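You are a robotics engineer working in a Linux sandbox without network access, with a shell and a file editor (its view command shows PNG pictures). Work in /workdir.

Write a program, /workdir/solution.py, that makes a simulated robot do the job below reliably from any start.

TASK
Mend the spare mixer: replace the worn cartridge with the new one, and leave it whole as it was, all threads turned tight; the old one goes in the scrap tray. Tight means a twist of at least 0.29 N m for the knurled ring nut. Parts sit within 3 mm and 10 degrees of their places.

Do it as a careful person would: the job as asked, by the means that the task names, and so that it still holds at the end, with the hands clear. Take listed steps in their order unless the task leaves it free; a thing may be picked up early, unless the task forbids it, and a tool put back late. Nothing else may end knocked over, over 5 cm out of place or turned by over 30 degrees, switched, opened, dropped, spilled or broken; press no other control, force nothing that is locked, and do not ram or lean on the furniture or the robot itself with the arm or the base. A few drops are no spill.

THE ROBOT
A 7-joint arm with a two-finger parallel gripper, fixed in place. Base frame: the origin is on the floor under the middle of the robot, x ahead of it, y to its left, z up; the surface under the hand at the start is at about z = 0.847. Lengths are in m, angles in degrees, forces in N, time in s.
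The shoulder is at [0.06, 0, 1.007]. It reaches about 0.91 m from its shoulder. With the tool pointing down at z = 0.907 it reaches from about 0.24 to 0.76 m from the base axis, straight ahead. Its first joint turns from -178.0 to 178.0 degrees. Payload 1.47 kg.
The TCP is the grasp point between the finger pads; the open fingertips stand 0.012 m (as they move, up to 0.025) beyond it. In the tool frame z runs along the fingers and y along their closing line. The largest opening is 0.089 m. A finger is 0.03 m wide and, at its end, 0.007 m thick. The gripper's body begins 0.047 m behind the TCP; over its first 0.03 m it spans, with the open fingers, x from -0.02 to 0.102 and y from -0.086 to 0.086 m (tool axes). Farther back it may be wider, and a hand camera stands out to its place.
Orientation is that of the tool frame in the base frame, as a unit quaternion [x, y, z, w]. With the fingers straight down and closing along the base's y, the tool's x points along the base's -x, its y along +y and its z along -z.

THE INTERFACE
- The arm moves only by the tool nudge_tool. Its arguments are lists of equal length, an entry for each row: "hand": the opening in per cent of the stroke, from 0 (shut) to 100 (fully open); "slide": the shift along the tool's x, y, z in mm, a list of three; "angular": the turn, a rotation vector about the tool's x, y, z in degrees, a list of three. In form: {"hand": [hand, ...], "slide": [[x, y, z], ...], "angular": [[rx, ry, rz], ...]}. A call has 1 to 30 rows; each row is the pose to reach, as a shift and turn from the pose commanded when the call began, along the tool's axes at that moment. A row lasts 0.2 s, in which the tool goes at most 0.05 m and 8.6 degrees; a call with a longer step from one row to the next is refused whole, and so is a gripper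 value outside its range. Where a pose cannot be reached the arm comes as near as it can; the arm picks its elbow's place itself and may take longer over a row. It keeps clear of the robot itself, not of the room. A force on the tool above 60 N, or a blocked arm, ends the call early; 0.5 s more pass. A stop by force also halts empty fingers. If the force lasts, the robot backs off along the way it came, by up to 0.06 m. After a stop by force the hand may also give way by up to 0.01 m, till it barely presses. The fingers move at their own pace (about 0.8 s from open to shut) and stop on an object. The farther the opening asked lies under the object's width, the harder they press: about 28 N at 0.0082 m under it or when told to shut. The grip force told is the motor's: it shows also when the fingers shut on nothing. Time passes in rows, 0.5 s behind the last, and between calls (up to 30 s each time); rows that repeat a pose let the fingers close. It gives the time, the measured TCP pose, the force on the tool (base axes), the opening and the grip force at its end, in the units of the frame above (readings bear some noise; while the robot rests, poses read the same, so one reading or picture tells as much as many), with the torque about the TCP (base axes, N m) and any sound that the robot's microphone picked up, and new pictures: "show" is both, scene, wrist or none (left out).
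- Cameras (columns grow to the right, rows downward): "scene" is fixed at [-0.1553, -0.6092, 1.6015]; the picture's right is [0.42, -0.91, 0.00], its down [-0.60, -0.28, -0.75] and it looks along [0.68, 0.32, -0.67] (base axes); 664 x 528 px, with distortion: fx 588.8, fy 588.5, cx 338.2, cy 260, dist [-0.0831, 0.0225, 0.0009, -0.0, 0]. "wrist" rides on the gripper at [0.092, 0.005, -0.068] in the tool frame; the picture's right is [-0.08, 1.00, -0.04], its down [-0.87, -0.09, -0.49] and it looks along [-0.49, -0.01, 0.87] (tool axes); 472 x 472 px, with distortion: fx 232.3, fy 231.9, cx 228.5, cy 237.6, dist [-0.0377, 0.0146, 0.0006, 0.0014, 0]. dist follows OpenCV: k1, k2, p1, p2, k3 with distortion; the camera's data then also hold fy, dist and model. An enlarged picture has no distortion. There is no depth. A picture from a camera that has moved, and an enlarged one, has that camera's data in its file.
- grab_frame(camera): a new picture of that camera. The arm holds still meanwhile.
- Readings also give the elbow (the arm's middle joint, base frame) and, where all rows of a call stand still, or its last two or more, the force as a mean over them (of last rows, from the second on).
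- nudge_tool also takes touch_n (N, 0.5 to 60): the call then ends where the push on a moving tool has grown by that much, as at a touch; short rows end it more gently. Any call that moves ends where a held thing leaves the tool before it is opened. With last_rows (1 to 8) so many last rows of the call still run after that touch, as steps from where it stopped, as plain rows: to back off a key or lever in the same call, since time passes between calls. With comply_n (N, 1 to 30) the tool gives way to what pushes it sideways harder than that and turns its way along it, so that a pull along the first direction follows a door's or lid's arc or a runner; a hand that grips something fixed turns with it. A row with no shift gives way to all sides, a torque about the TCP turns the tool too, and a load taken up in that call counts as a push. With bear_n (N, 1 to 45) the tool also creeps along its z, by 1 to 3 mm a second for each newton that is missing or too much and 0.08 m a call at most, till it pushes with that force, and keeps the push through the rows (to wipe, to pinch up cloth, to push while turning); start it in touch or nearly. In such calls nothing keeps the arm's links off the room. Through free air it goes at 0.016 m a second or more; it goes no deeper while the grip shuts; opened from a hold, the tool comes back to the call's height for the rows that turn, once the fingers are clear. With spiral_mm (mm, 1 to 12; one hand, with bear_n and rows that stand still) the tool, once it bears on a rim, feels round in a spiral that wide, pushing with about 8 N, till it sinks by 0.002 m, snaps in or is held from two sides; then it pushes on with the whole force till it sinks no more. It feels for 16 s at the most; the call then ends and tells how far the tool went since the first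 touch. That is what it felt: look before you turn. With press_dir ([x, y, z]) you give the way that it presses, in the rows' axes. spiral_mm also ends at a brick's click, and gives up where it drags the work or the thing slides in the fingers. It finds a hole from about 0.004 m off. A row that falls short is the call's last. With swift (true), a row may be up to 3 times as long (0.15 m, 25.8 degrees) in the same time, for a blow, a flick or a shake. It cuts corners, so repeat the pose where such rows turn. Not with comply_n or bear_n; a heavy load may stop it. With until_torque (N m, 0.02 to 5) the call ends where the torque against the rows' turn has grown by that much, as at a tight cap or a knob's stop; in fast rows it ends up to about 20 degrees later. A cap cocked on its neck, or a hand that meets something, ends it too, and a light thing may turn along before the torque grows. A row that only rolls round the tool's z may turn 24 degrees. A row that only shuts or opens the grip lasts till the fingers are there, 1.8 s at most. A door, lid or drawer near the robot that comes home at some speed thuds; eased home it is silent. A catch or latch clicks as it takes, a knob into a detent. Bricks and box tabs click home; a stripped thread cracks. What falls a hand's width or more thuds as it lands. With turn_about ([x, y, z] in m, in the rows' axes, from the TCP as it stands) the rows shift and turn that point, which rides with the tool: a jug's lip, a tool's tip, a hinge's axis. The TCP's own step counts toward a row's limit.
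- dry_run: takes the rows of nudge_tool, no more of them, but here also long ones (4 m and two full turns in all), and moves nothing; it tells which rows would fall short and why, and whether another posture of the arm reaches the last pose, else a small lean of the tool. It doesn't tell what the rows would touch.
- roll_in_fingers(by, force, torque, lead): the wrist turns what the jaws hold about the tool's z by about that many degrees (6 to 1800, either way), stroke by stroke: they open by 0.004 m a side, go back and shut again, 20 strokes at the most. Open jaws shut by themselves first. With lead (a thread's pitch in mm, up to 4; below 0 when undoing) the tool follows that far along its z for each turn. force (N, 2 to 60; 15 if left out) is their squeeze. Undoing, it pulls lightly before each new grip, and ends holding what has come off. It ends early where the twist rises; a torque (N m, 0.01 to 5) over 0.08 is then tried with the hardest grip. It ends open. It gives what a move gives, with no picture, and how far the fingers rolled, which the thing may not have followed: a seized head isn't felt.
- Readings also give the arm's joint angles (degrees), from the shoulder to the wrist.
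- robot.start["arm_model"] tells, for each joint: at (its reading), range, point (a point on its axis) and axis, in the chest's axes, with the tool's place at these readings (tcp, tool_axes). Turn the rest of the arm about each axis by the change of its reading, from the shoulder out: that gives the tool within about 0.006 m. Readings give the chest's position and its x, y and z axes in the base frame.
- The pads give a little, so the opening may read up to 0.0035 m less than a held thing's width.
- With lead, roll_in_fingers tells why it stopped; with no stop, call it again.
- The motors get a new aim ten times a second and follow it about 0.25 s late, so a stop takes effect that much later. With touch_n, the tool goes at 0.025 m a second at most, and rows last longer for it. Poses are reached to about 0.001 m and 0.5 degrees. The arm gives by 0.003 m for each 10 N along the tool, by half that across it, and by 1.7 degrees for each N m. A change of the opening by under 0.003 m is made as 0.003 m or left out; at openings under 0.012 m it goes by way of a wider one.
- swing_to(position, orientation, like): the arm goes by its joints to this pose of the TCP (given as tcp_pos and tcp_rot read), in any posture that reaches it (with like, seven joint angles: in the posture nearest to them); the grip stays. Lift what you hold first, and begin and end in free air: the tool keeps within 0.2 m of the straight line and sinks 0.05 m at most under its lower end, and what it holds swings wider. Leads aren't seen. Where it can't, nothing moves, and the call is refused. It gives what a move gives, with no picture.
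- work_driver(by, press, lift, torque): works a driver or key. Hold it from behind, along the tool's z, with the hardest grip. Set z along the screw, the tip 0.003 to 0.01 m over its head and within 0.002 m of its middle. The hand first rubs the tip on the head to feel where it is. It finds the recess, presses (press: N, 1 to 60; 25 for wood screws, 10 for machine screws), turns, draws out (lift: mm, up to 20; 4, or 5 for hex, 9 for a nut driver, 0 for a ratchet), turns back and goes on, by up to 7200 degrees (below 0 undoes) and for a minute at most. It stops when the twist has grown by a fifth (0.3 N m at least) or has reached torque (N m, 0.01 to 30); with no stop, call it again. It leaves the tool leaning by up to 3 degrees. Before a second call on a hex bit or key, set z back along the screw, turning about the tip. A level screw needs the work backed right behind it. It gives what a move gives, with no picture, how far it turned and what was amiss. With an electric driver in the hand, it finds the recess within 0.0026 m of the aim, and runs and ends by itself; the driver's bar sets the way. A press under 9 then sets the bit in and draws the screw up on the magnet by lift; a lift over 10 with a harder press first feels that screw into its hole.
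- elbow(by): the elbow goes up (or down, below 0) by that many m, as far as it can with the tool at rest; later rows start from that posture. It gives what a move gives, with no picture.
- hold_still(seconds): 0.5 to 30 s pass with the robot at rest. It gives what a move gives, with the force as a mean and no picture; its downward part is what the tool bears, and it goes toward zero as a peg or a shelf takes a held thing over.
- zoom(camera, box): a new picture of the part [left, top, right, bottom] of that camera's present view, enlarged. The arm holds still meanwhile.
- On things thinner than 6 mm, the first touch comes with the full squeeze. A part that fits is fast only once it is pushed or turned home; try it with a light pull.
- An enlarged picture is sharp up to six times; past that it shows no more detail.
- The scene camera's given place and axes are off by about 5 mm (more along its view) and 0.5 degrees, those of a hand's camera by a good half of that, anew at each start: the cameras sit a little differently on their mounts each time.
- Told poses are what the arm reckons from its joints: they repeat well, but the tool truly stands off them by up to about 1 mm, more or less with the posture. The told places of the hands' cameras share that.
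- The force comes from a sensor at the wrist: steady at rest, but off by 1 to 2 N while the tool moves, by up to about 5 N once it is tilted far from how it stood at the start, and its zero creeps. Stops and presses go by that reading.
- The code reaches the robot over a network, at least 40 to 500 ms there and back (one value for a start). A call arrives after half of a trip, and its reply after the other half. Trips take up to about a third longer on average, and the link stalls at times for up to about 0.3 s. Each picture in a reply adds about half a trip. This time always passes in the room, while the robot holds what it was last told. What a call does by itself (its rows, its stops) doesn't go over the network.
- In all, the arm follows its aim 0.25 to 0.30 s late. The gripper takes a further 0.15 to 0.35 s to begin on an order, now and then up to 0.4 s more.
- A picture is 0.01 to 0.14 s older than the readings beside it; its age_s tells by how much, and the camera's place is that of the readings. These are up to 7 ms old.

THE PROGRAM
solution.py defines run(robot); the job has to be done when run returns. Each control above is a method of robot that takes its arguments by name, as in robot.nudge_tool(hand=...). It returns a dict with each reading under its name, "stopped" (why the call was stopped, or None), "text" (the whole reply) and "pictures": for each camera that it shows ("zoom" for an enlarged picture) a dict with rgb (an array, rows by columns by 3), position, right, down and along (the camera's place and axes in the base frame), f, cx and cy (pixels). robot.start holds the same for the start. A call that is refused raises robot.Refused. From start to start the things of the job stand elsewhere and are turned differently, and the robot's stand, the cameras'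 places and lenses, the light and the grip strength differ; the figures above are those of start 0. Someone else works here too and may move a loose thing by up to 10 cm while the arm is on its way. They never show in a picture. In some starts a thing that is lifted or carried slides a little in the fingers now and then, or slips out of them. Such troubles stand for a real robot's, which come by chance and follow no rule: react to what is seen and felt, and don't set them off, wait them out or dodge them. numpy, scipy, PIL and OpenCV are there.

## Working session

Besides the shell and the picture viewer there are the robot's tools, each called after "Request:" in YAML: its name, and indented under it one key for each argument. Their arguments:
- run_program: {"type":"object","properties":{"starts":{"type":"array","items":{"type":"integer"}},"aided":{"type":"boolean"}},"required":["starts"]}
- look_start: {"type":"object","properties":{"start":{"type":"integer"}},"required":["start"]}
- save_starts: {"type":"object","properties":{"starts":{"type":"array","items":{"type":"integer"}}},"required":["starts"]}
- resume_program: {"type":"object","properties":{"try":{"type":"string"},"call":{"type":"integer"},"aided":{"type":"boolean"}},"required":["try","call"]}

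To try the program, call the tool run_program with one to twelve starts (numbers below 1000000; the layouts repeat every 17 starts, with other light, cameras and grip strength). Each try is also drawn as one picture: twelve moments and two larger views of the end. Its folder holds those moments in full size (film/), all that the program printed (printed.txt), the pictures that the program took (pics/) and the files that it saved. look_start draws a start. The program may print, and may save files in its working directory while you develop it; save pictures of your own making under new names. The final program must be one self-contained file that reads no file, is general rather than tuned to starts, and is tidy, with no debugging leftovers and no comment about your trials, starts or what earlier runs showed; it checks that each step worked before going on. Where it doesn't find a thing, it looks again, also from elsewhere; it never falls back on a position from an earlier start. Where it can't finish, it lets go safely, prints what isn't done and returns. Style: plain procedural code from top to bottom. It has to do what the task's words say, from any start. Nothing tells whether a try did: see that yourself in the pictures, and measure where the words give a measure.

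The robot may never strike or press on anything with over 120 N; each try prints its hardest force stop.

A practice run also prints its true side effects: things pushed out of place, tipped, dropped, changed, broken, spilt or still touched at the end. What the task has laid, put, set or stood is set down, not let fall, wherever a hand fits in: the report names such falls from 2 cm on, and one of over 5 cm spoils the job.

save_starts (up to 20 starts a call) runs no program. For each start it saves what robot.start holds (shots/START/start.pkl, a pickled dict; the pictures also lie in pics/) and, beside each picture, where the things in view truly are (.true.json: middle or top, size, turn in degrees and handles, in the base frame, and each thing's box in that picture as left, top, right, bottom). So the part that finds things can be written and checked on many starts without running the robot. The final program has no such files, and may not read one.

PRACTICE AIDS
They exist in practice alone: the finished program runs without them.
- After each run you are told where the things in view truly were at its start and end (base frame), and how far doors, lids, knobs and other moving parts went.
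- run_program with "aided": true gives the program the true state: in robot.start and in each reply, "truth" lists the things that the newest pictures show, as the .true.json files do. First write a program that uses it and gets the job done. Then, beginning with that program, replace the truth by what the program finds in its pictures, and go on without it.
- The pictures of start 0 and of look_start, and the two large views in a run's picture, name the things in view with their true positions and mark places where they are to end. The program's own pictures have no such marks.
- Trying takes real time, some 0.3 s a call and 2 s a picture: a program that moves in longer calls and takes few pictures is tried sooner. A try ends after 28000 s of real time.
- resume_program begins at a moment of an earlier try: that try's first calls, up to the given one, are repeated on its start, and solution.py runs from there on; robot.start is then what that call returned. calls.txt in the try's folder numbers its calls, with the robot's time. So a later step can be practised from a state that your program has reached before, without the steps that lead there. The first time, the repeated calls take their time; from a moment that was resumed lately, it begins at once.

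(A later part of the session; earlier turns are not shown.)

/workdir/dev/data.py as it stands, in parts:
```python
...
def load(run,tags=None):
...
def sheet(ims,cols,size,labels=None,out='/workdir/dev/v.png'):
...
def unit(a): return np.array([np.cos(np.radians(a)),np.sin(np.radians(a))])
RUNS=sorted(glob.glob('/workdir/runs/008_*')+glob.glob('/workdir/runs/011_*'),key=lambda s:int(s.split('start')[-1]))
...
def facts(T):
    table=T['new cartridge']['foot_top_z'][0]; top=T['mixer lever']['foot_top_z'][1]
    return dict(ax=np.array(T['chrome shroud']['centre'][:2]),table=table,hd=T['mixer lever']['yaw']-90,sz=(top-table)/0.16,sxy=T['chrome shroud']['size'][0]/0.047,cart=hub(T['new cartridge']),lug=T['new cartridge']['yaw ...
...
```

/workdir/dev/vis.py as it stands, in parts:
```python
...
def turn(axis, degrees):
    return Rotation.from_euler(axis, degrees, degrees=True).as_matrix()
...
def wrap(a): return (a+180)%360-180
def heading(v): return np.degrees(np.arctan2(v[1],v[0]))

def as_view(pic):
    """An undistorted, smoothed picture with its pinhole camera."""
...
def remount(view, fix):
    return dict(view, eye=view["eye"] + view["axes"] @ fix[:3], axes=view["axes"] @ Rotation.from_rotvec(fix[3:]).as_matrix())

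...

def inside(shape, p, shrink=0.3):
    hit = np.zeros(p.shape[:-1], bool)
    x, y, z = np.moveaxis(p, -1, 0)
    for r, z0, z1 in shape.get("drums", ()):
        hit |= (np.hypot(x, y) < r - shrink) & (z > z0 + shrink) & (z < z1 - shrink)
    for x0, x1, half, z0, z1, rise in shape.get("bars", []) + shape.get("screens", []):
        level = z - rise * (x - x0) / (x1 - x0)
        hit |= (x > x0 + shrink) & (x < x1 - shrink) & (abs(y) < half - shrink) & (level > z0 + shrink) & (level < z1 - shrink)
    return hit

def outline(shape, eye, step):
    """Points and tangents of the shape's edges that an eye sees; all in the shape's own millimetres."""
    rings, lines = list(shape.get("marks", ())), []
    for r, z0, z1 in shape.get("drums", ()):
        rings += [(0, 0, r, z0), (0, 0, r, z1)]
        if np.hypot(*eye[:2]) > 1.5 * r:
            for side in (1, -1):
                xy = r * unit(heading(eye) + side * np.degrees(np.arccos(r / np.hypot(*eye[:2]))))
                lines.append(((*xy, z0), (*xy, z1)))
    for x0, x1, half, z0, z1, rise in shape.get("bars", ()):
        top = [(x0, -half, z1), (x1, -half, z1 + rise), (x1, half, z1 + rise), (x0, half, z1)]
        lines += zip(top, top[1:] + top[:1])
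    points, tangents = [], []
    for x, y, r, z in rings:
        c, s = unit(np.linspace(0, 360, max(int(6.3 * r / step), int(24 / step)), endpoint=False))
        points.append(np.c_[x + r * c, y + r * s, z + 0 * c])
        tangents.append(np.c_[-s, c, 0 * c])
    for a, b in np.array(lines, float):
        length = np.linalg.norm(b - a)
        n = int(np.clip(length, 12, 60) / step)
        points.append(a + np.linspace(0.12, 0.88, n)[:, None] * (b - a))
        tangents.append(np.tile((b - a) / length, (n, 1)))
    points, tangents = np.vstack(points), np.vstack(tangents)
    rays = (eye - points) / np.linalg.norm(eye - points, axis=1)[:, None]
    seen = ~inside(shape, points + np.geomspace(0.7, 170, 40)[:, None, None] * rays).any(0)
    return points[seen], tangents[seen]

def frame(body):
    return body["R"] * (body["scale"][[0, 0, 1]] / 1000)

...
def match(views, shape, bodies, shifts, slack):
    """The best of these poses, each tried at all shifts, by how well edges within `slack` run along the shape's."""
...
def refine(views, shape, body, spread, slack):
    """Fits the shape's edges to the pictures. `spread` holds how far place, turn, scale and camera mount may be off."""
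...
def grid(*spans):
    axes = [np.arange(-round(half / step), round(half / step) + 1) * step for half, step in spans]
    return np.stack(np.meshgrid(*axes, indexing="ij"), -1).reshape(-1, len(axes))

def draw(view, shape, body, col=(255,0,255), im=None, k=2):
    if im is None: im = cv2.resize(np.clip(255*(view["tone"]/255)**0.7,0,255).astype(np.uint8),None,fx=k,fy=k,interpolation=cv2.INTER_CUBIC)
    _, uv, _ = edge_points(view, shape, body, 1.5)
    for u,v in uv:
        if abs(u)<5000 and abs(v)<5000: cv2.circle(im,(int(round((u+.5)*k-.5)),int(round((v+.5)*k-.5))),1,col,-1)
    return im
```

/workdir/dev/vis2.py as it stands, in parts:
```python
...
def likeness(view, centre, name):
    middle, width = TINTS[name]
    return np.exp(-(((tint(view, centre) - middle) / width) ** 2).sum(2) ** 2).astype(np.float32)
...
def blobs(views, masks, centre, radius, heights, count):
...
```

View /workdir/dev/v.png

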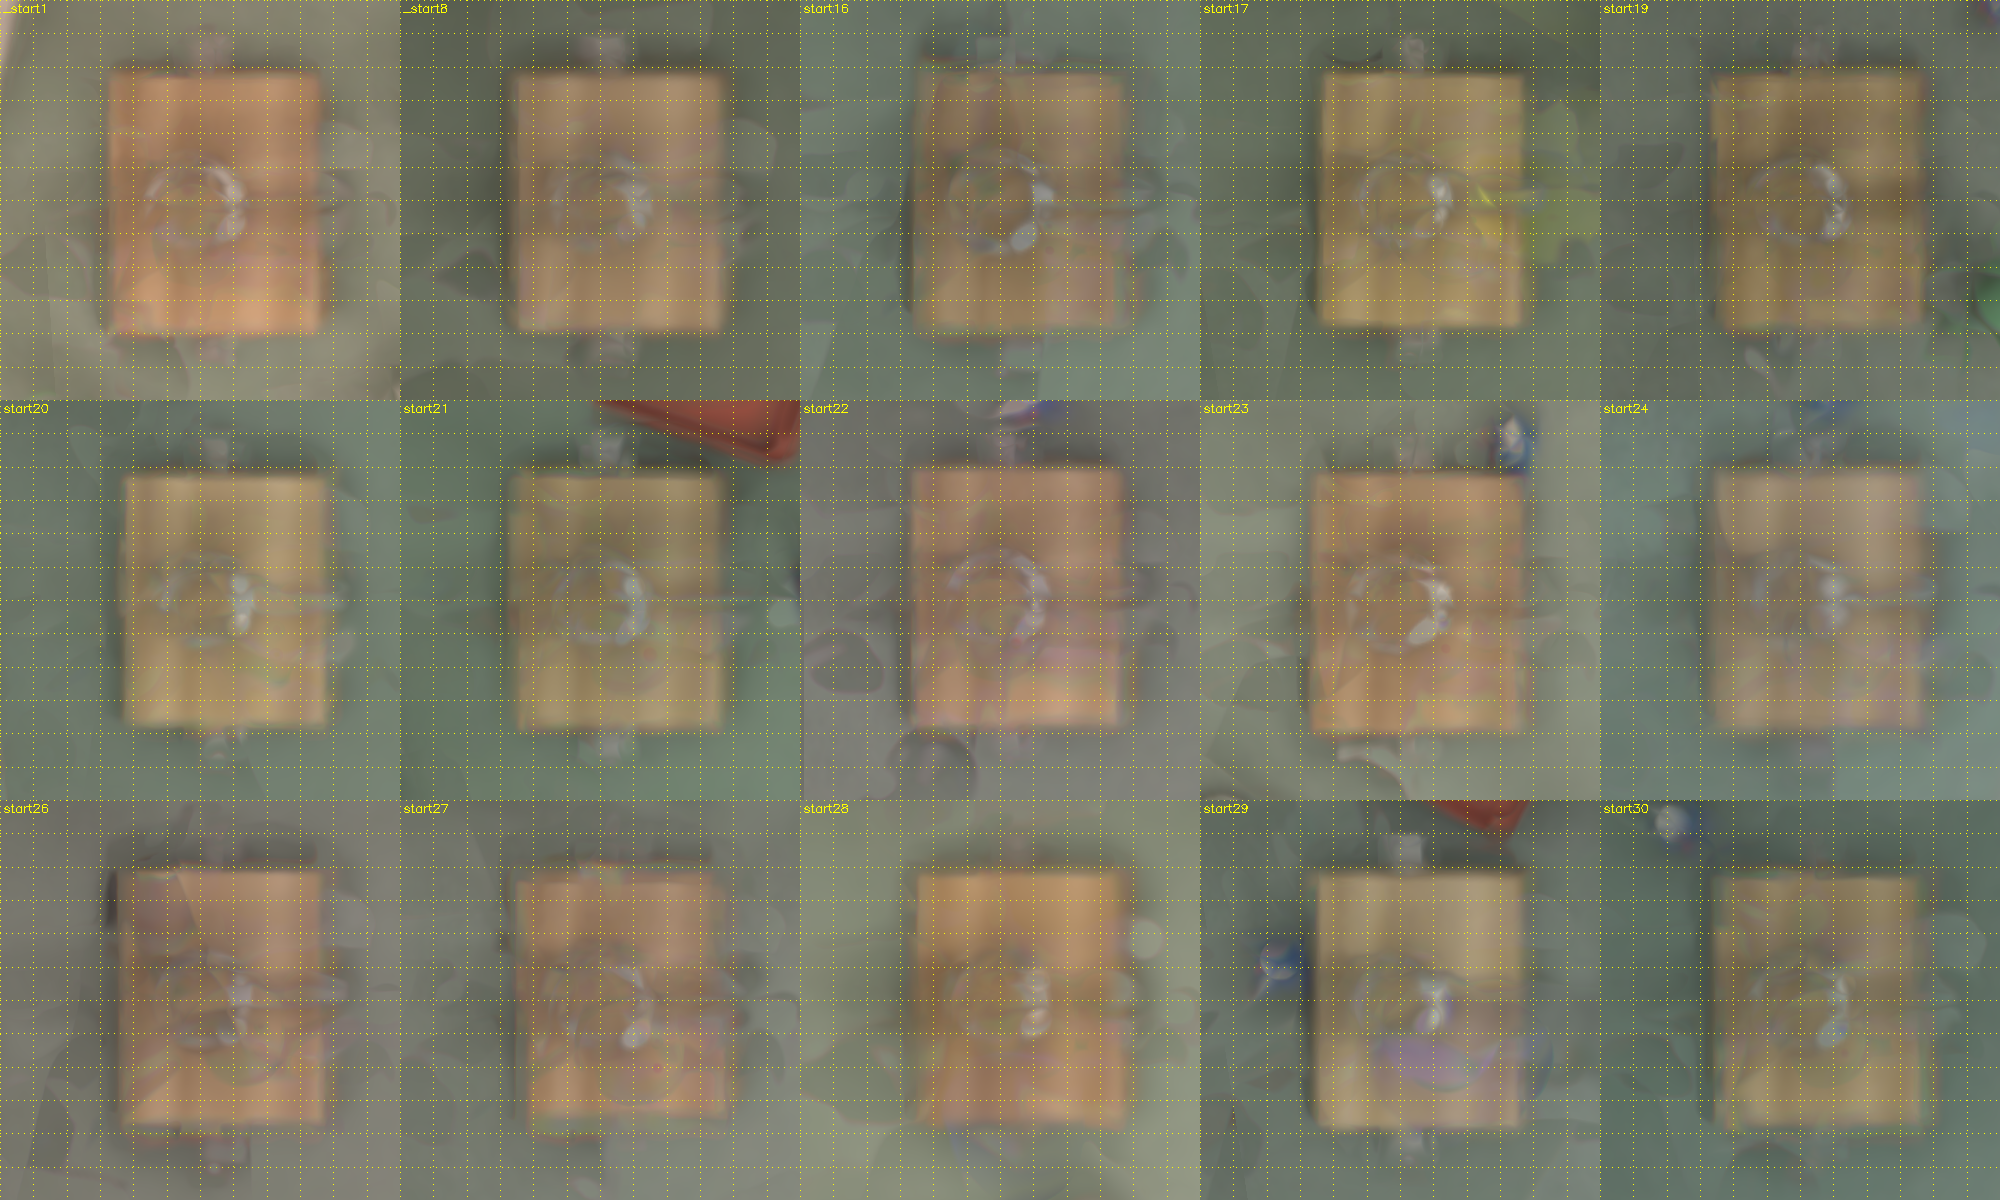

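```bash
cd /workdir/dev; cat >> vis2.py <<'E'
BOARD={"bars":[(-61,61,76,0,16,0)]}
LEVER={"drums":[(21.2,0,26.5),(19,26.5,28.5)],"bars":[(21,78.5,7.5,22,27,8)],"marks":[(9,5,2.4,28.5),(9,-5,2.4,28.5)]}
MIXER={"drums":[(23.5,20,120),(21.2,125,151.5),(19,151.5,153.5)],"bars":[(-50,72,76,0,16,0),(21,78.5,7.5,147,152,8)],"screens":[(0,110,10,50,85,0)],"marks":[(9,5,2.4,153.5),(9,-5,2.4,153.5)]}
MOUNT=[0.003]*3+[0.005]*3
def upright(p,yaw,scale): return {"p":np.array(p,float),"R":turn("z",yaw),"scale":np.array(scale,float)}
def rough_mixer(views,place):
    poses=[upright(place,yaw,[s,s]) for yaw in range(0,180,6) for s in (0.88,0.97,1.07)]
    board=match(views,BOARD,poses,grid((0.03,0.006),(0.03,0.006),(0.07,0.01))-[0,0,0.016],0.004)[0]
    board=refine(views,BOARD,board,[0.02]*3+[0,0,0.1,0.1,0]+MOUNT,0.012)
    seen=[remount(v,board["mount"]) for v in views]
    poses=[]
    for yaw in heading(board["R"][:,0])+np.array([0,180]):
        for tall in np.arange(0.78,1.2,0.015):
            poses.append(upright(board["p"]-[*(0.011*board["scale"][0]*unit(yaw)),0.016*(tall-board["scale"][1])],yaw,[board["scale"][0],tall]))
    mixer=match(seen,MIXER,poses,grid((0.004,0.002),(0.004,0.002),(0.002,0.002)),0.0015)[0]
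    return board,refine(views,MIXER,mixer,[0.01]*3+[0,0,0.05,0.05,0.05]+MOUNT,0.006)
def err(b,f): return np.r_[(b['p']-np.r_[f['ax'],f['table']])*1000,wrap(heading(b['R'][:,0])-f['hd']),100*(b['scale']-[f['sxy'],f['sz']]),b['score']]
E
cat > s7.py <<'E'
from data import *; from vis2 import *
import time
np.set_printoptions(precision=2,suppress=True,linewidth=220)
ims=[]
for r in RUNS:
    M=load(r,['survey','survey scene','lever']); T=M[-1]['truth']; f=facts(T)
    V=[as_view(m['pic']) for m in M]
    q=np.r_[f['ax']+[0.05,-0.05],M[0]['tcp'][0][2]-0.375]
    t=time.process_time(); B=blobs(V[:6],[likeness(v,q,'wood') for v in V[:6]],q,0.04,np.arange(-0.12,0.15,0.01),2)
    b,m=rough_mixer(V[:5],B[0][1])
    t1=time.process_time()-t
    c=refine(V[6:],MIXER,m,[0.01]*3+[0,0,0.05,0.05,0.05]+MOUNT,0.005)
    print(r[-7:],(B[0][1]-np.r_[f['ax'],f['table']+0.016])*100,round(b['score'],2),err(m,f),round(t1,1)); print('     ',err(c,f),c['mount']*1000,m['mount']*1000)
    if len(ims)<12: ims+=[draw(remount(v,c['mount']),MIXER,c) for v in V[6:]]
sheet(ims,4,500)
E
time python3 s7.py
```

```text
_start1 [-4.6  -1.   -2.54] 0.83 [-36.   -14.08  10.95 -89.03 -20.74   0.05   0.51] 3.3
      [-35.32 -13.72   5.94 -90.07 -20.51   4.29   0.22] [ 0.94  0.68 -0.15  2.2  -6.33 -0.77] [-1.7  -0.24  0.39 -7.03  3.59 -6.68]
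_start8 [-4.6  -2.6   0.33] 0.81 [  1.38  -0.56 -11.1   -1.06   4.37   3.52   0.9 ] 3.3
      [  1.31  -0.73 -13.75  -0.53   4.14   5.89   0.53] [ 0.25  1.1   0.44  7.4  -1.4   2.62] [-1.15  1.19  0.22  7.54  1.91  1.97]
start16 [-3.8  -1.   -3.18] 0.89 [ 1.53 -0.19 -6.41 -0.27  0.36 -0.38  0.72] 3.2
      [ 1.23 -0.47 -5.09 -0.77  0.01 -0.61  0.64] [  1.51  -0.15   0.01  -3.67 -12.1    0.79] [-2.46  0.86  0.83  0.67  1.45 -2.1 ]
start17 [-5.4  -1.    0.37] 0.64 [-30.46 -18.68 -16.88 -90.65 -15.02  13.08   0.42] 3.5
      [-30.19 -18.32 -15.72 -90.45 -15.04  11.39   0.24] [ 1.24  0.31  0.22  3.14 -8.59 -5.76] [ 0.08 -0.69 -0.66  2.19  0.13 -2.86]
start19 [-6.2   0.6   0.49] 0.74 [-38.89 -20.5  -20.76 -89.7  -16.81   4.6    0.43] 3.4
      [-39.03 -20.26 -21.44 -89.35 -17.56   5.89   0.19] [ 0.09  1.16  0.76  3.09 -1.5   1.58] [ 1.1  -0.6  -0.21  2.25 -2.35  3.64]
start20 [-0.6   2.2  -6.67] 0.65 [-3.17 -2.91 -7.85 -0.26  0.86  1.7   0.72] 3.4
      [ -2.08  -2.3  -14.81  -0.36   2.07   7.34   0.54] [ 0.53  0.13 -0.62  4.82 -1.87  0.44] [-0.47  1.67  0.87  5.16  1.51 -1.36]
start21 [-7.   -1.8   0.02] 0.71 [-36.82 -22.35   3.49 -88.32 -22.76   0.63   0.45] 3.4
      [-37.32 -22.11   2.38 -89.69 -22.61   2.75   0.26] [ 0.4   0.86  0.22 -1.61 -0.01 -4.92] [ -7.33  -0.17   0.17  -1.09  14.12 -19.01]
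start22 [-6.2  -2.6  -0.12] 0.72 [-31.81 -30.95  -9.18 -89.42 -18.63   2.16   0.48] 3.4
      [-31.99 -30.5   -7.83 -89.8  -19.78   2.47   0.21] [-0.78  0.31  0.37 -2.67  4.09  2.04] [ 0.32 -1.94 -1.59 -2.07  0.57  4.86]
start23 [ 2.6  -0.2  -8.82] 0.78 [  1.94   0.77 -13.52  -0.24   3.99   5.73   0.83] 3.5
      [ 1.53  0.24 -8.69 -0.47  3.    2.99  0.61] [  0.98  -1.38   0.01 -10.42  -8.32   3.46] [-1.12  5.02  3.53 11.05  0.36  2.49]
start24 [ 1.   -0.2  -5.12] 0.89 [ 0.64 -0.81 -1.39  0.91  1.07 -1.16  0.78] 3.2
      [ 0.5  -0.65 -1.72  0.41  1.19 -0.31  0.7 ] [ 1.35 -0.81 -0.52 -1.59 -7.63 -3.23] [ 0.36  0.35  0.59  3.   -3.24 -4.25]
start26 [ 1.    0.6  -6.06] 0.9 [ 0.54 -0.01 -7.03  0.52  0.73 -2.36  0.65] 3.3
      [ 0.27 -0.28 -8.58 -0.12  1.02  0.65  0.61] [ 1.16  2.2   0.95 11.95 -7.65 -2.53] [-2.11 -0.52 -0.19  3.58  4.32 -4.25]
start27 [ 2.6   0.6  -7.44] 0.79 [-0.83 -2.79 -8.92 -0.72  4.84  2.55  0.7 ] 3.1
      [-0.85 -2.7  -9.83 -0.43  4.63  3.07  0.38] [ 1.26  0.35  0.2   1.07 -3.52  2.38] [ 1.2   0.12  0.67 -6.69  2.46 -0.6 ]
start28 [-5.4  -2.6   0.56] 0.77 [ -7.66  -4.65 -34.89  90.3  -13.57  21.37   0.57] 3.2
      [ -8.    -4.62 -32.04  90.77 -14.05  19.02   0.22] [-0.35  0.6   0.64  0.88  1.16 -0.56] [-2.22 -0.32 -1.56  5.95  2.56 -6.78]
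start29 [-6.2  -0.2   0.61] 0.8 [-36.06 -17.67  -3.93 -89.85 -19.93  -0.38   0.48] 3.3
      [-36.32 -17.11  -2.84 -89.74 -19.31  -1.42   0.22] [ 0.87 -0.54 -0.24 -0.73 -4.15 -3.29] [-0.52 -0.99 -0.84  4.25 -0.1   0.95]
start30 [ 1.8  -1.8  -9.15] 0.83 [ 0.99 -0.14 -5.85  0.9  -0.39 -0.89  0.91] 3.4
      [-0.14 -0.32 -3.17  0.63 -0.94 -1.13  0.72] [-0.61 -0.56 -0.1  -6.52  4.45 -0.8 ] [-1.13  0.2   0.74 -0.95  4.8  -0.76]
real	0m51.324s
user	1m0.860s
sys	0m1.394s
```

View /workdir/dev/v.png

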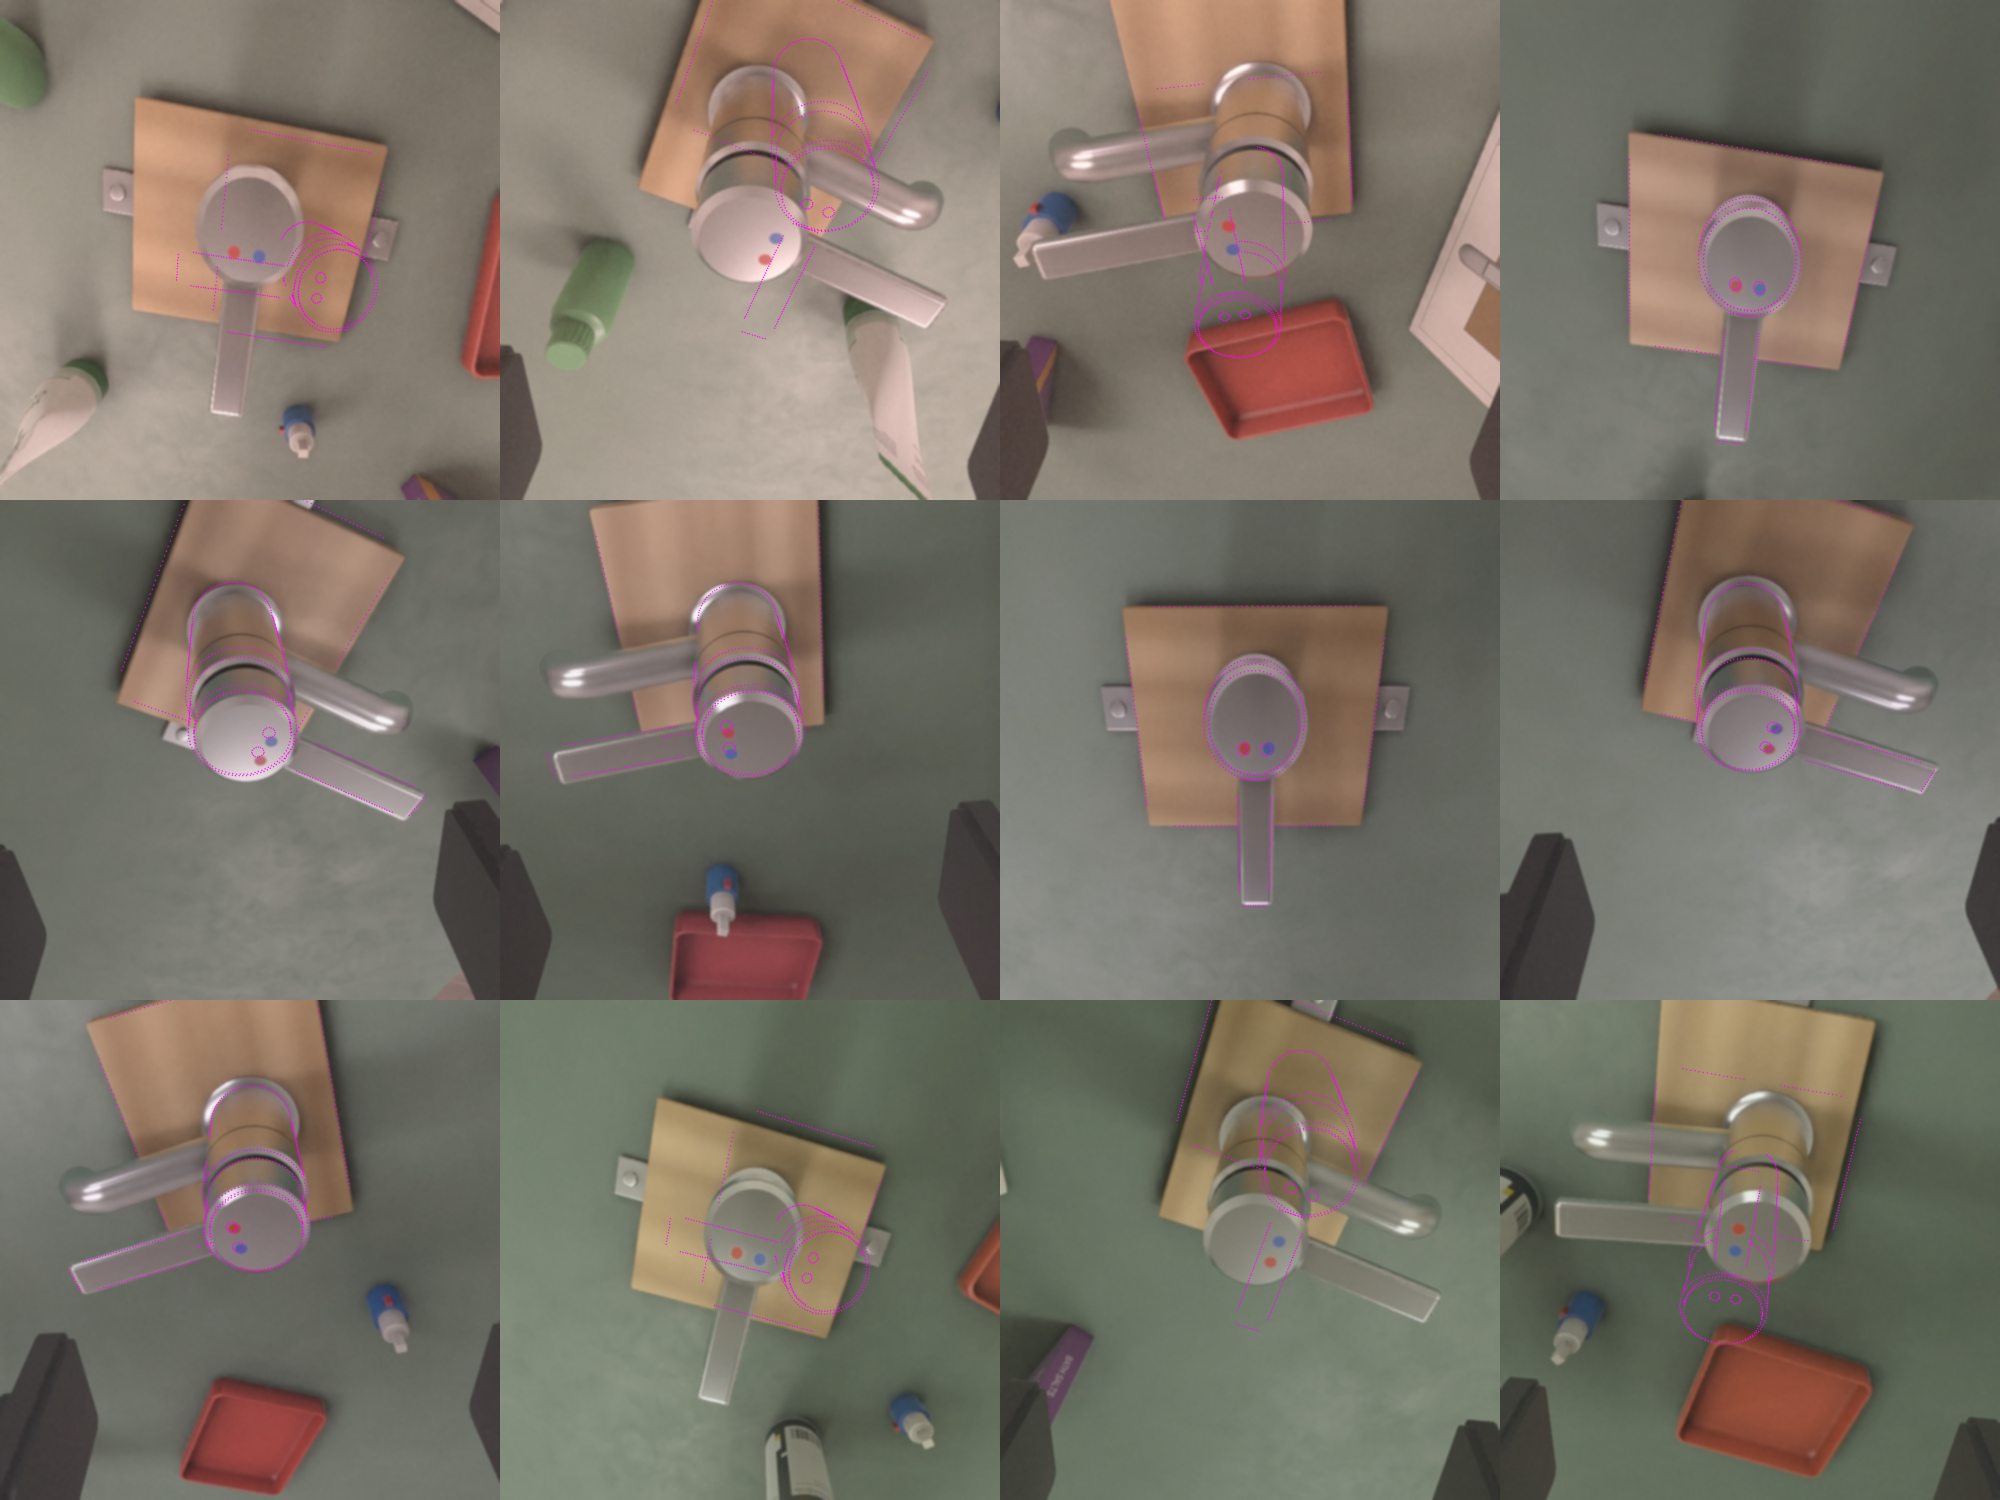

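```bash
cd /workdir/dev; python3 - <<'E'
s=open('vis.py').read()
a=s.index('def inside'); b=s.index('def frame')
s=s[:a]+'''def inside(shape, p, shrink=0.3):
    hit = np.zeros(p.shape[:-1], bool)
    x, y, z = np.moveaxis(p, -1, 0)
    if "lathe" in shape:
        radii, levels = np.array(shape["lathe"], float).T
        hit = np.hypot(x, y) + shrink < np.minimum(*(np.interp(z + dz, levels, radii, 0, 0) for dz in (-shrink, shrink)))
    for x0, x1, half, z0, z1, rise in shape.get("bars", []) + shape.get("screens", []):
        level = z - rise * (x - x0) / (x1 - x0)
        hit |= (x > x0 + shrink) & (x < x1 - shrink) & (abs(y) < half - shrink) & (level > z0 + shrink) & (level < z1 - shrink)
    return hit

def outline(shape, eye, step):
    """Points and tangents of the shape's edges that an eye sees; all in the shape's own millimetres."""
    lathe = shape.get("lathe", [])
    rings, lines = shape.get("marks", []) + [(0, 0, r, z) for r, z in lathe], []
    for (r, z0), (_, z1) in zip(lathe, lathe[1:]):
        if z1 - z0 > 8 and np.hypot(*eye[:2]) > 1.5 * r:
            for side in (1, -1):
                xy = r * unit(heading(eye) + side * np.degrees(np.arccos(r / np.hypot(*eye[:2]))))
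                lines.append(((*xy, z0), (*xy, z1)))
    for x0, x1, half, z0, z1, rise in shape.get("bars", ()):
        low, top = ([(x0, -half, z), (x1, -half, z + rise), (x1, half, z + rise), (x0, half, z)] for z in (z0, z1))
        lines += [*zip(top, top[1:] + top[:1]), *zip(low, low[1:] + low[:1]), *zip(low, top)]
    points, tangents = [], []
    for x, y, r, z in rings:
        c, s = unit(np.linspace(0, 360, int(max(6.3 * r, 30) / step), endpoint=False))
        points.append(np.c_[x + r * c, y + r * s, z + 0 * c])
        tangents.append(np.c_[-s, c, 0 * c])
    for a, b in np.array(lines, float):
        length = np.linalg.norm(b - a)
        n = int(np.clip(length, 8, 70) / step)
        points.append(a + np.linspace(0.15, 0.85, n)[:, None] * (b - a))
        tangents.append(np.tile((b - a) / length, (n, 1)))
    points, tangents = np.vstack(points), np.vstack(tangents)
    rays = (eye - points) / np.linalg.norm(eye - points, axis=1)[:, None]
    seen = ~inside(shape, points + np.geomspace(0.7, 170, 40)[:, None, None] * rays).any(0) & (abs((rays * tangents).sum(1)) < 0.96)
    return points[seen], tangents[seen]

'''+s[b:]
open('vis.py','w').write(s)
E
cat > shapes.py <<'E'
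D=dict(bx0=-50,bx1=72,by=76,bz=16,fr=27.5,fz=19,fz2=21,br=23.5,seam=91,sh1=26.5,sr2=21,sh2=29,shole=10,lz=125,lr=21.2,lh1=25.5,lr2=18.5,lh2=28.5,
 hx=78.5,hy=7.5,hz0=21.5,hz1=26,hrise=9,dx=9,dy=5,dr=2.4,nr=20.2,nh=21,nhole=9.6,cr=12.5,ch=30,kr=9,kh=48,st=3.6,sth=64,lx=15.7,ly=2.35,lz0=23,lz1=30,nr2=19.5,nh1=20)
def shapes(d):
    g=type('o',(),d)
    def lever(z): return {"lathe":[(g.lr,z),(g.lr,z+g.lh1),(g.lr2,z+g.lh2)],"bars":[(15,g.hx,g.hy,z+g.hz0,z+g.hz1,g.hrise)],"marks":[(g.dx,g.dy,g.dr,z+g.lh2),(g.dx,-g.dy,g.dr,z+g.lh2)]}
    def shroud(z): return {"lathe":[(g.br,z),(g.br,z+g.sh1),(g.sr2,z+g.sh2)],"marks":[(0,0,g.shole,z+g.sh2)]}
    L=lever(g.lz)
    return dict(lever=lever(0),shroud=shroud(0),
      nut={"lathe":[(g.nr,0),(g.nr,g.nh)],"marks":[(0,0,g.nhole,g.nh)]},
      cart={"lathe":[(g.cr,0),(g.cr,g.ch),(g.kr,g.ch),(g.kr,g.kh)],"bars":[(-g.st,g.st,g.st,g.kh,g.sth,0),(10,g.lx,g.ly,g.lz0,g.lz1,0)]},
      mixer={"lathe":[(g.fr,g.bz),(g.br,g.fz2)]+shroud(g.seam)["lathe"]+[(9,g.seam+g.sh2),(9,g.lz)]+L["lathe"],"bars":[(g.bx0,g.bx1,g.by,0,g.bz,0)]+L["bars"],"marks":L["marks"],"screens":[(0,110,10,50,85,0)]})
E
cat > s8.py <<'E'
from data import *; from vis2 import *; from shapes import *
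import sys
np.set_printoptions(precision=2,suppress=True,linewidth=220)
SH=shapes(D); ims=[]
r=[x for x in RUNS if x.endswith('start'+sys.argv[1])][0]
M=load(r,['survey','lever','cart top','cart side','scene mixer']); T=M[6]['truth']; f=facts(T)
V=[as_view(m['pic']) for m in M]
b=upright(np.r_[f['ax'],f['table']],f['hd'],[f['sxy'],f['sz']])
c=refine(V[1:9],SH['mixer'],b,[0.0005]*3+[0,0,0.005,0.003,0.003]+MOUNT,0.005); print(err(c,f),c['mount']*1000)
ims=[draw(remount(v,c['mount']),SH['mixer'],c) for v in V[6:9]]
k=upright(np.r_[f['cart'],f['table']],f['lug'],[f['sxy'],f['sz']])
W=[remount(v,c['mount']) for v in V[9:11]]
k2=refine(W,SH['cart'],k,[0.002]*3+[0,0,0.05,0,0]+[0]*6,0.003); print((k2['p']-k['p'])*1000,wrap(heading(k2['R'][:,0])-f['lug']),k2['score'])
ims+=[draw(v,SH['cart'],k2) for v in W]
s=refine(V[:1],SH['mixer'],b,[0.01]*3+[0]*11,0.012); ims.append(draw(V[0],SH['mixer'],s)[:,150:1150])
sheet(ims,3,660)
E
python3 s8.py 17
```

```text
[ 0.23  0.18 -0.08 -0.51 -0.46 -0.2   0.75] [-0.47 -0.95 -4.15 -1.4  -0.8  -1.78]
[-0.65  1.3  -0.07] 0.6096395492143643 0.6368286445012787
```

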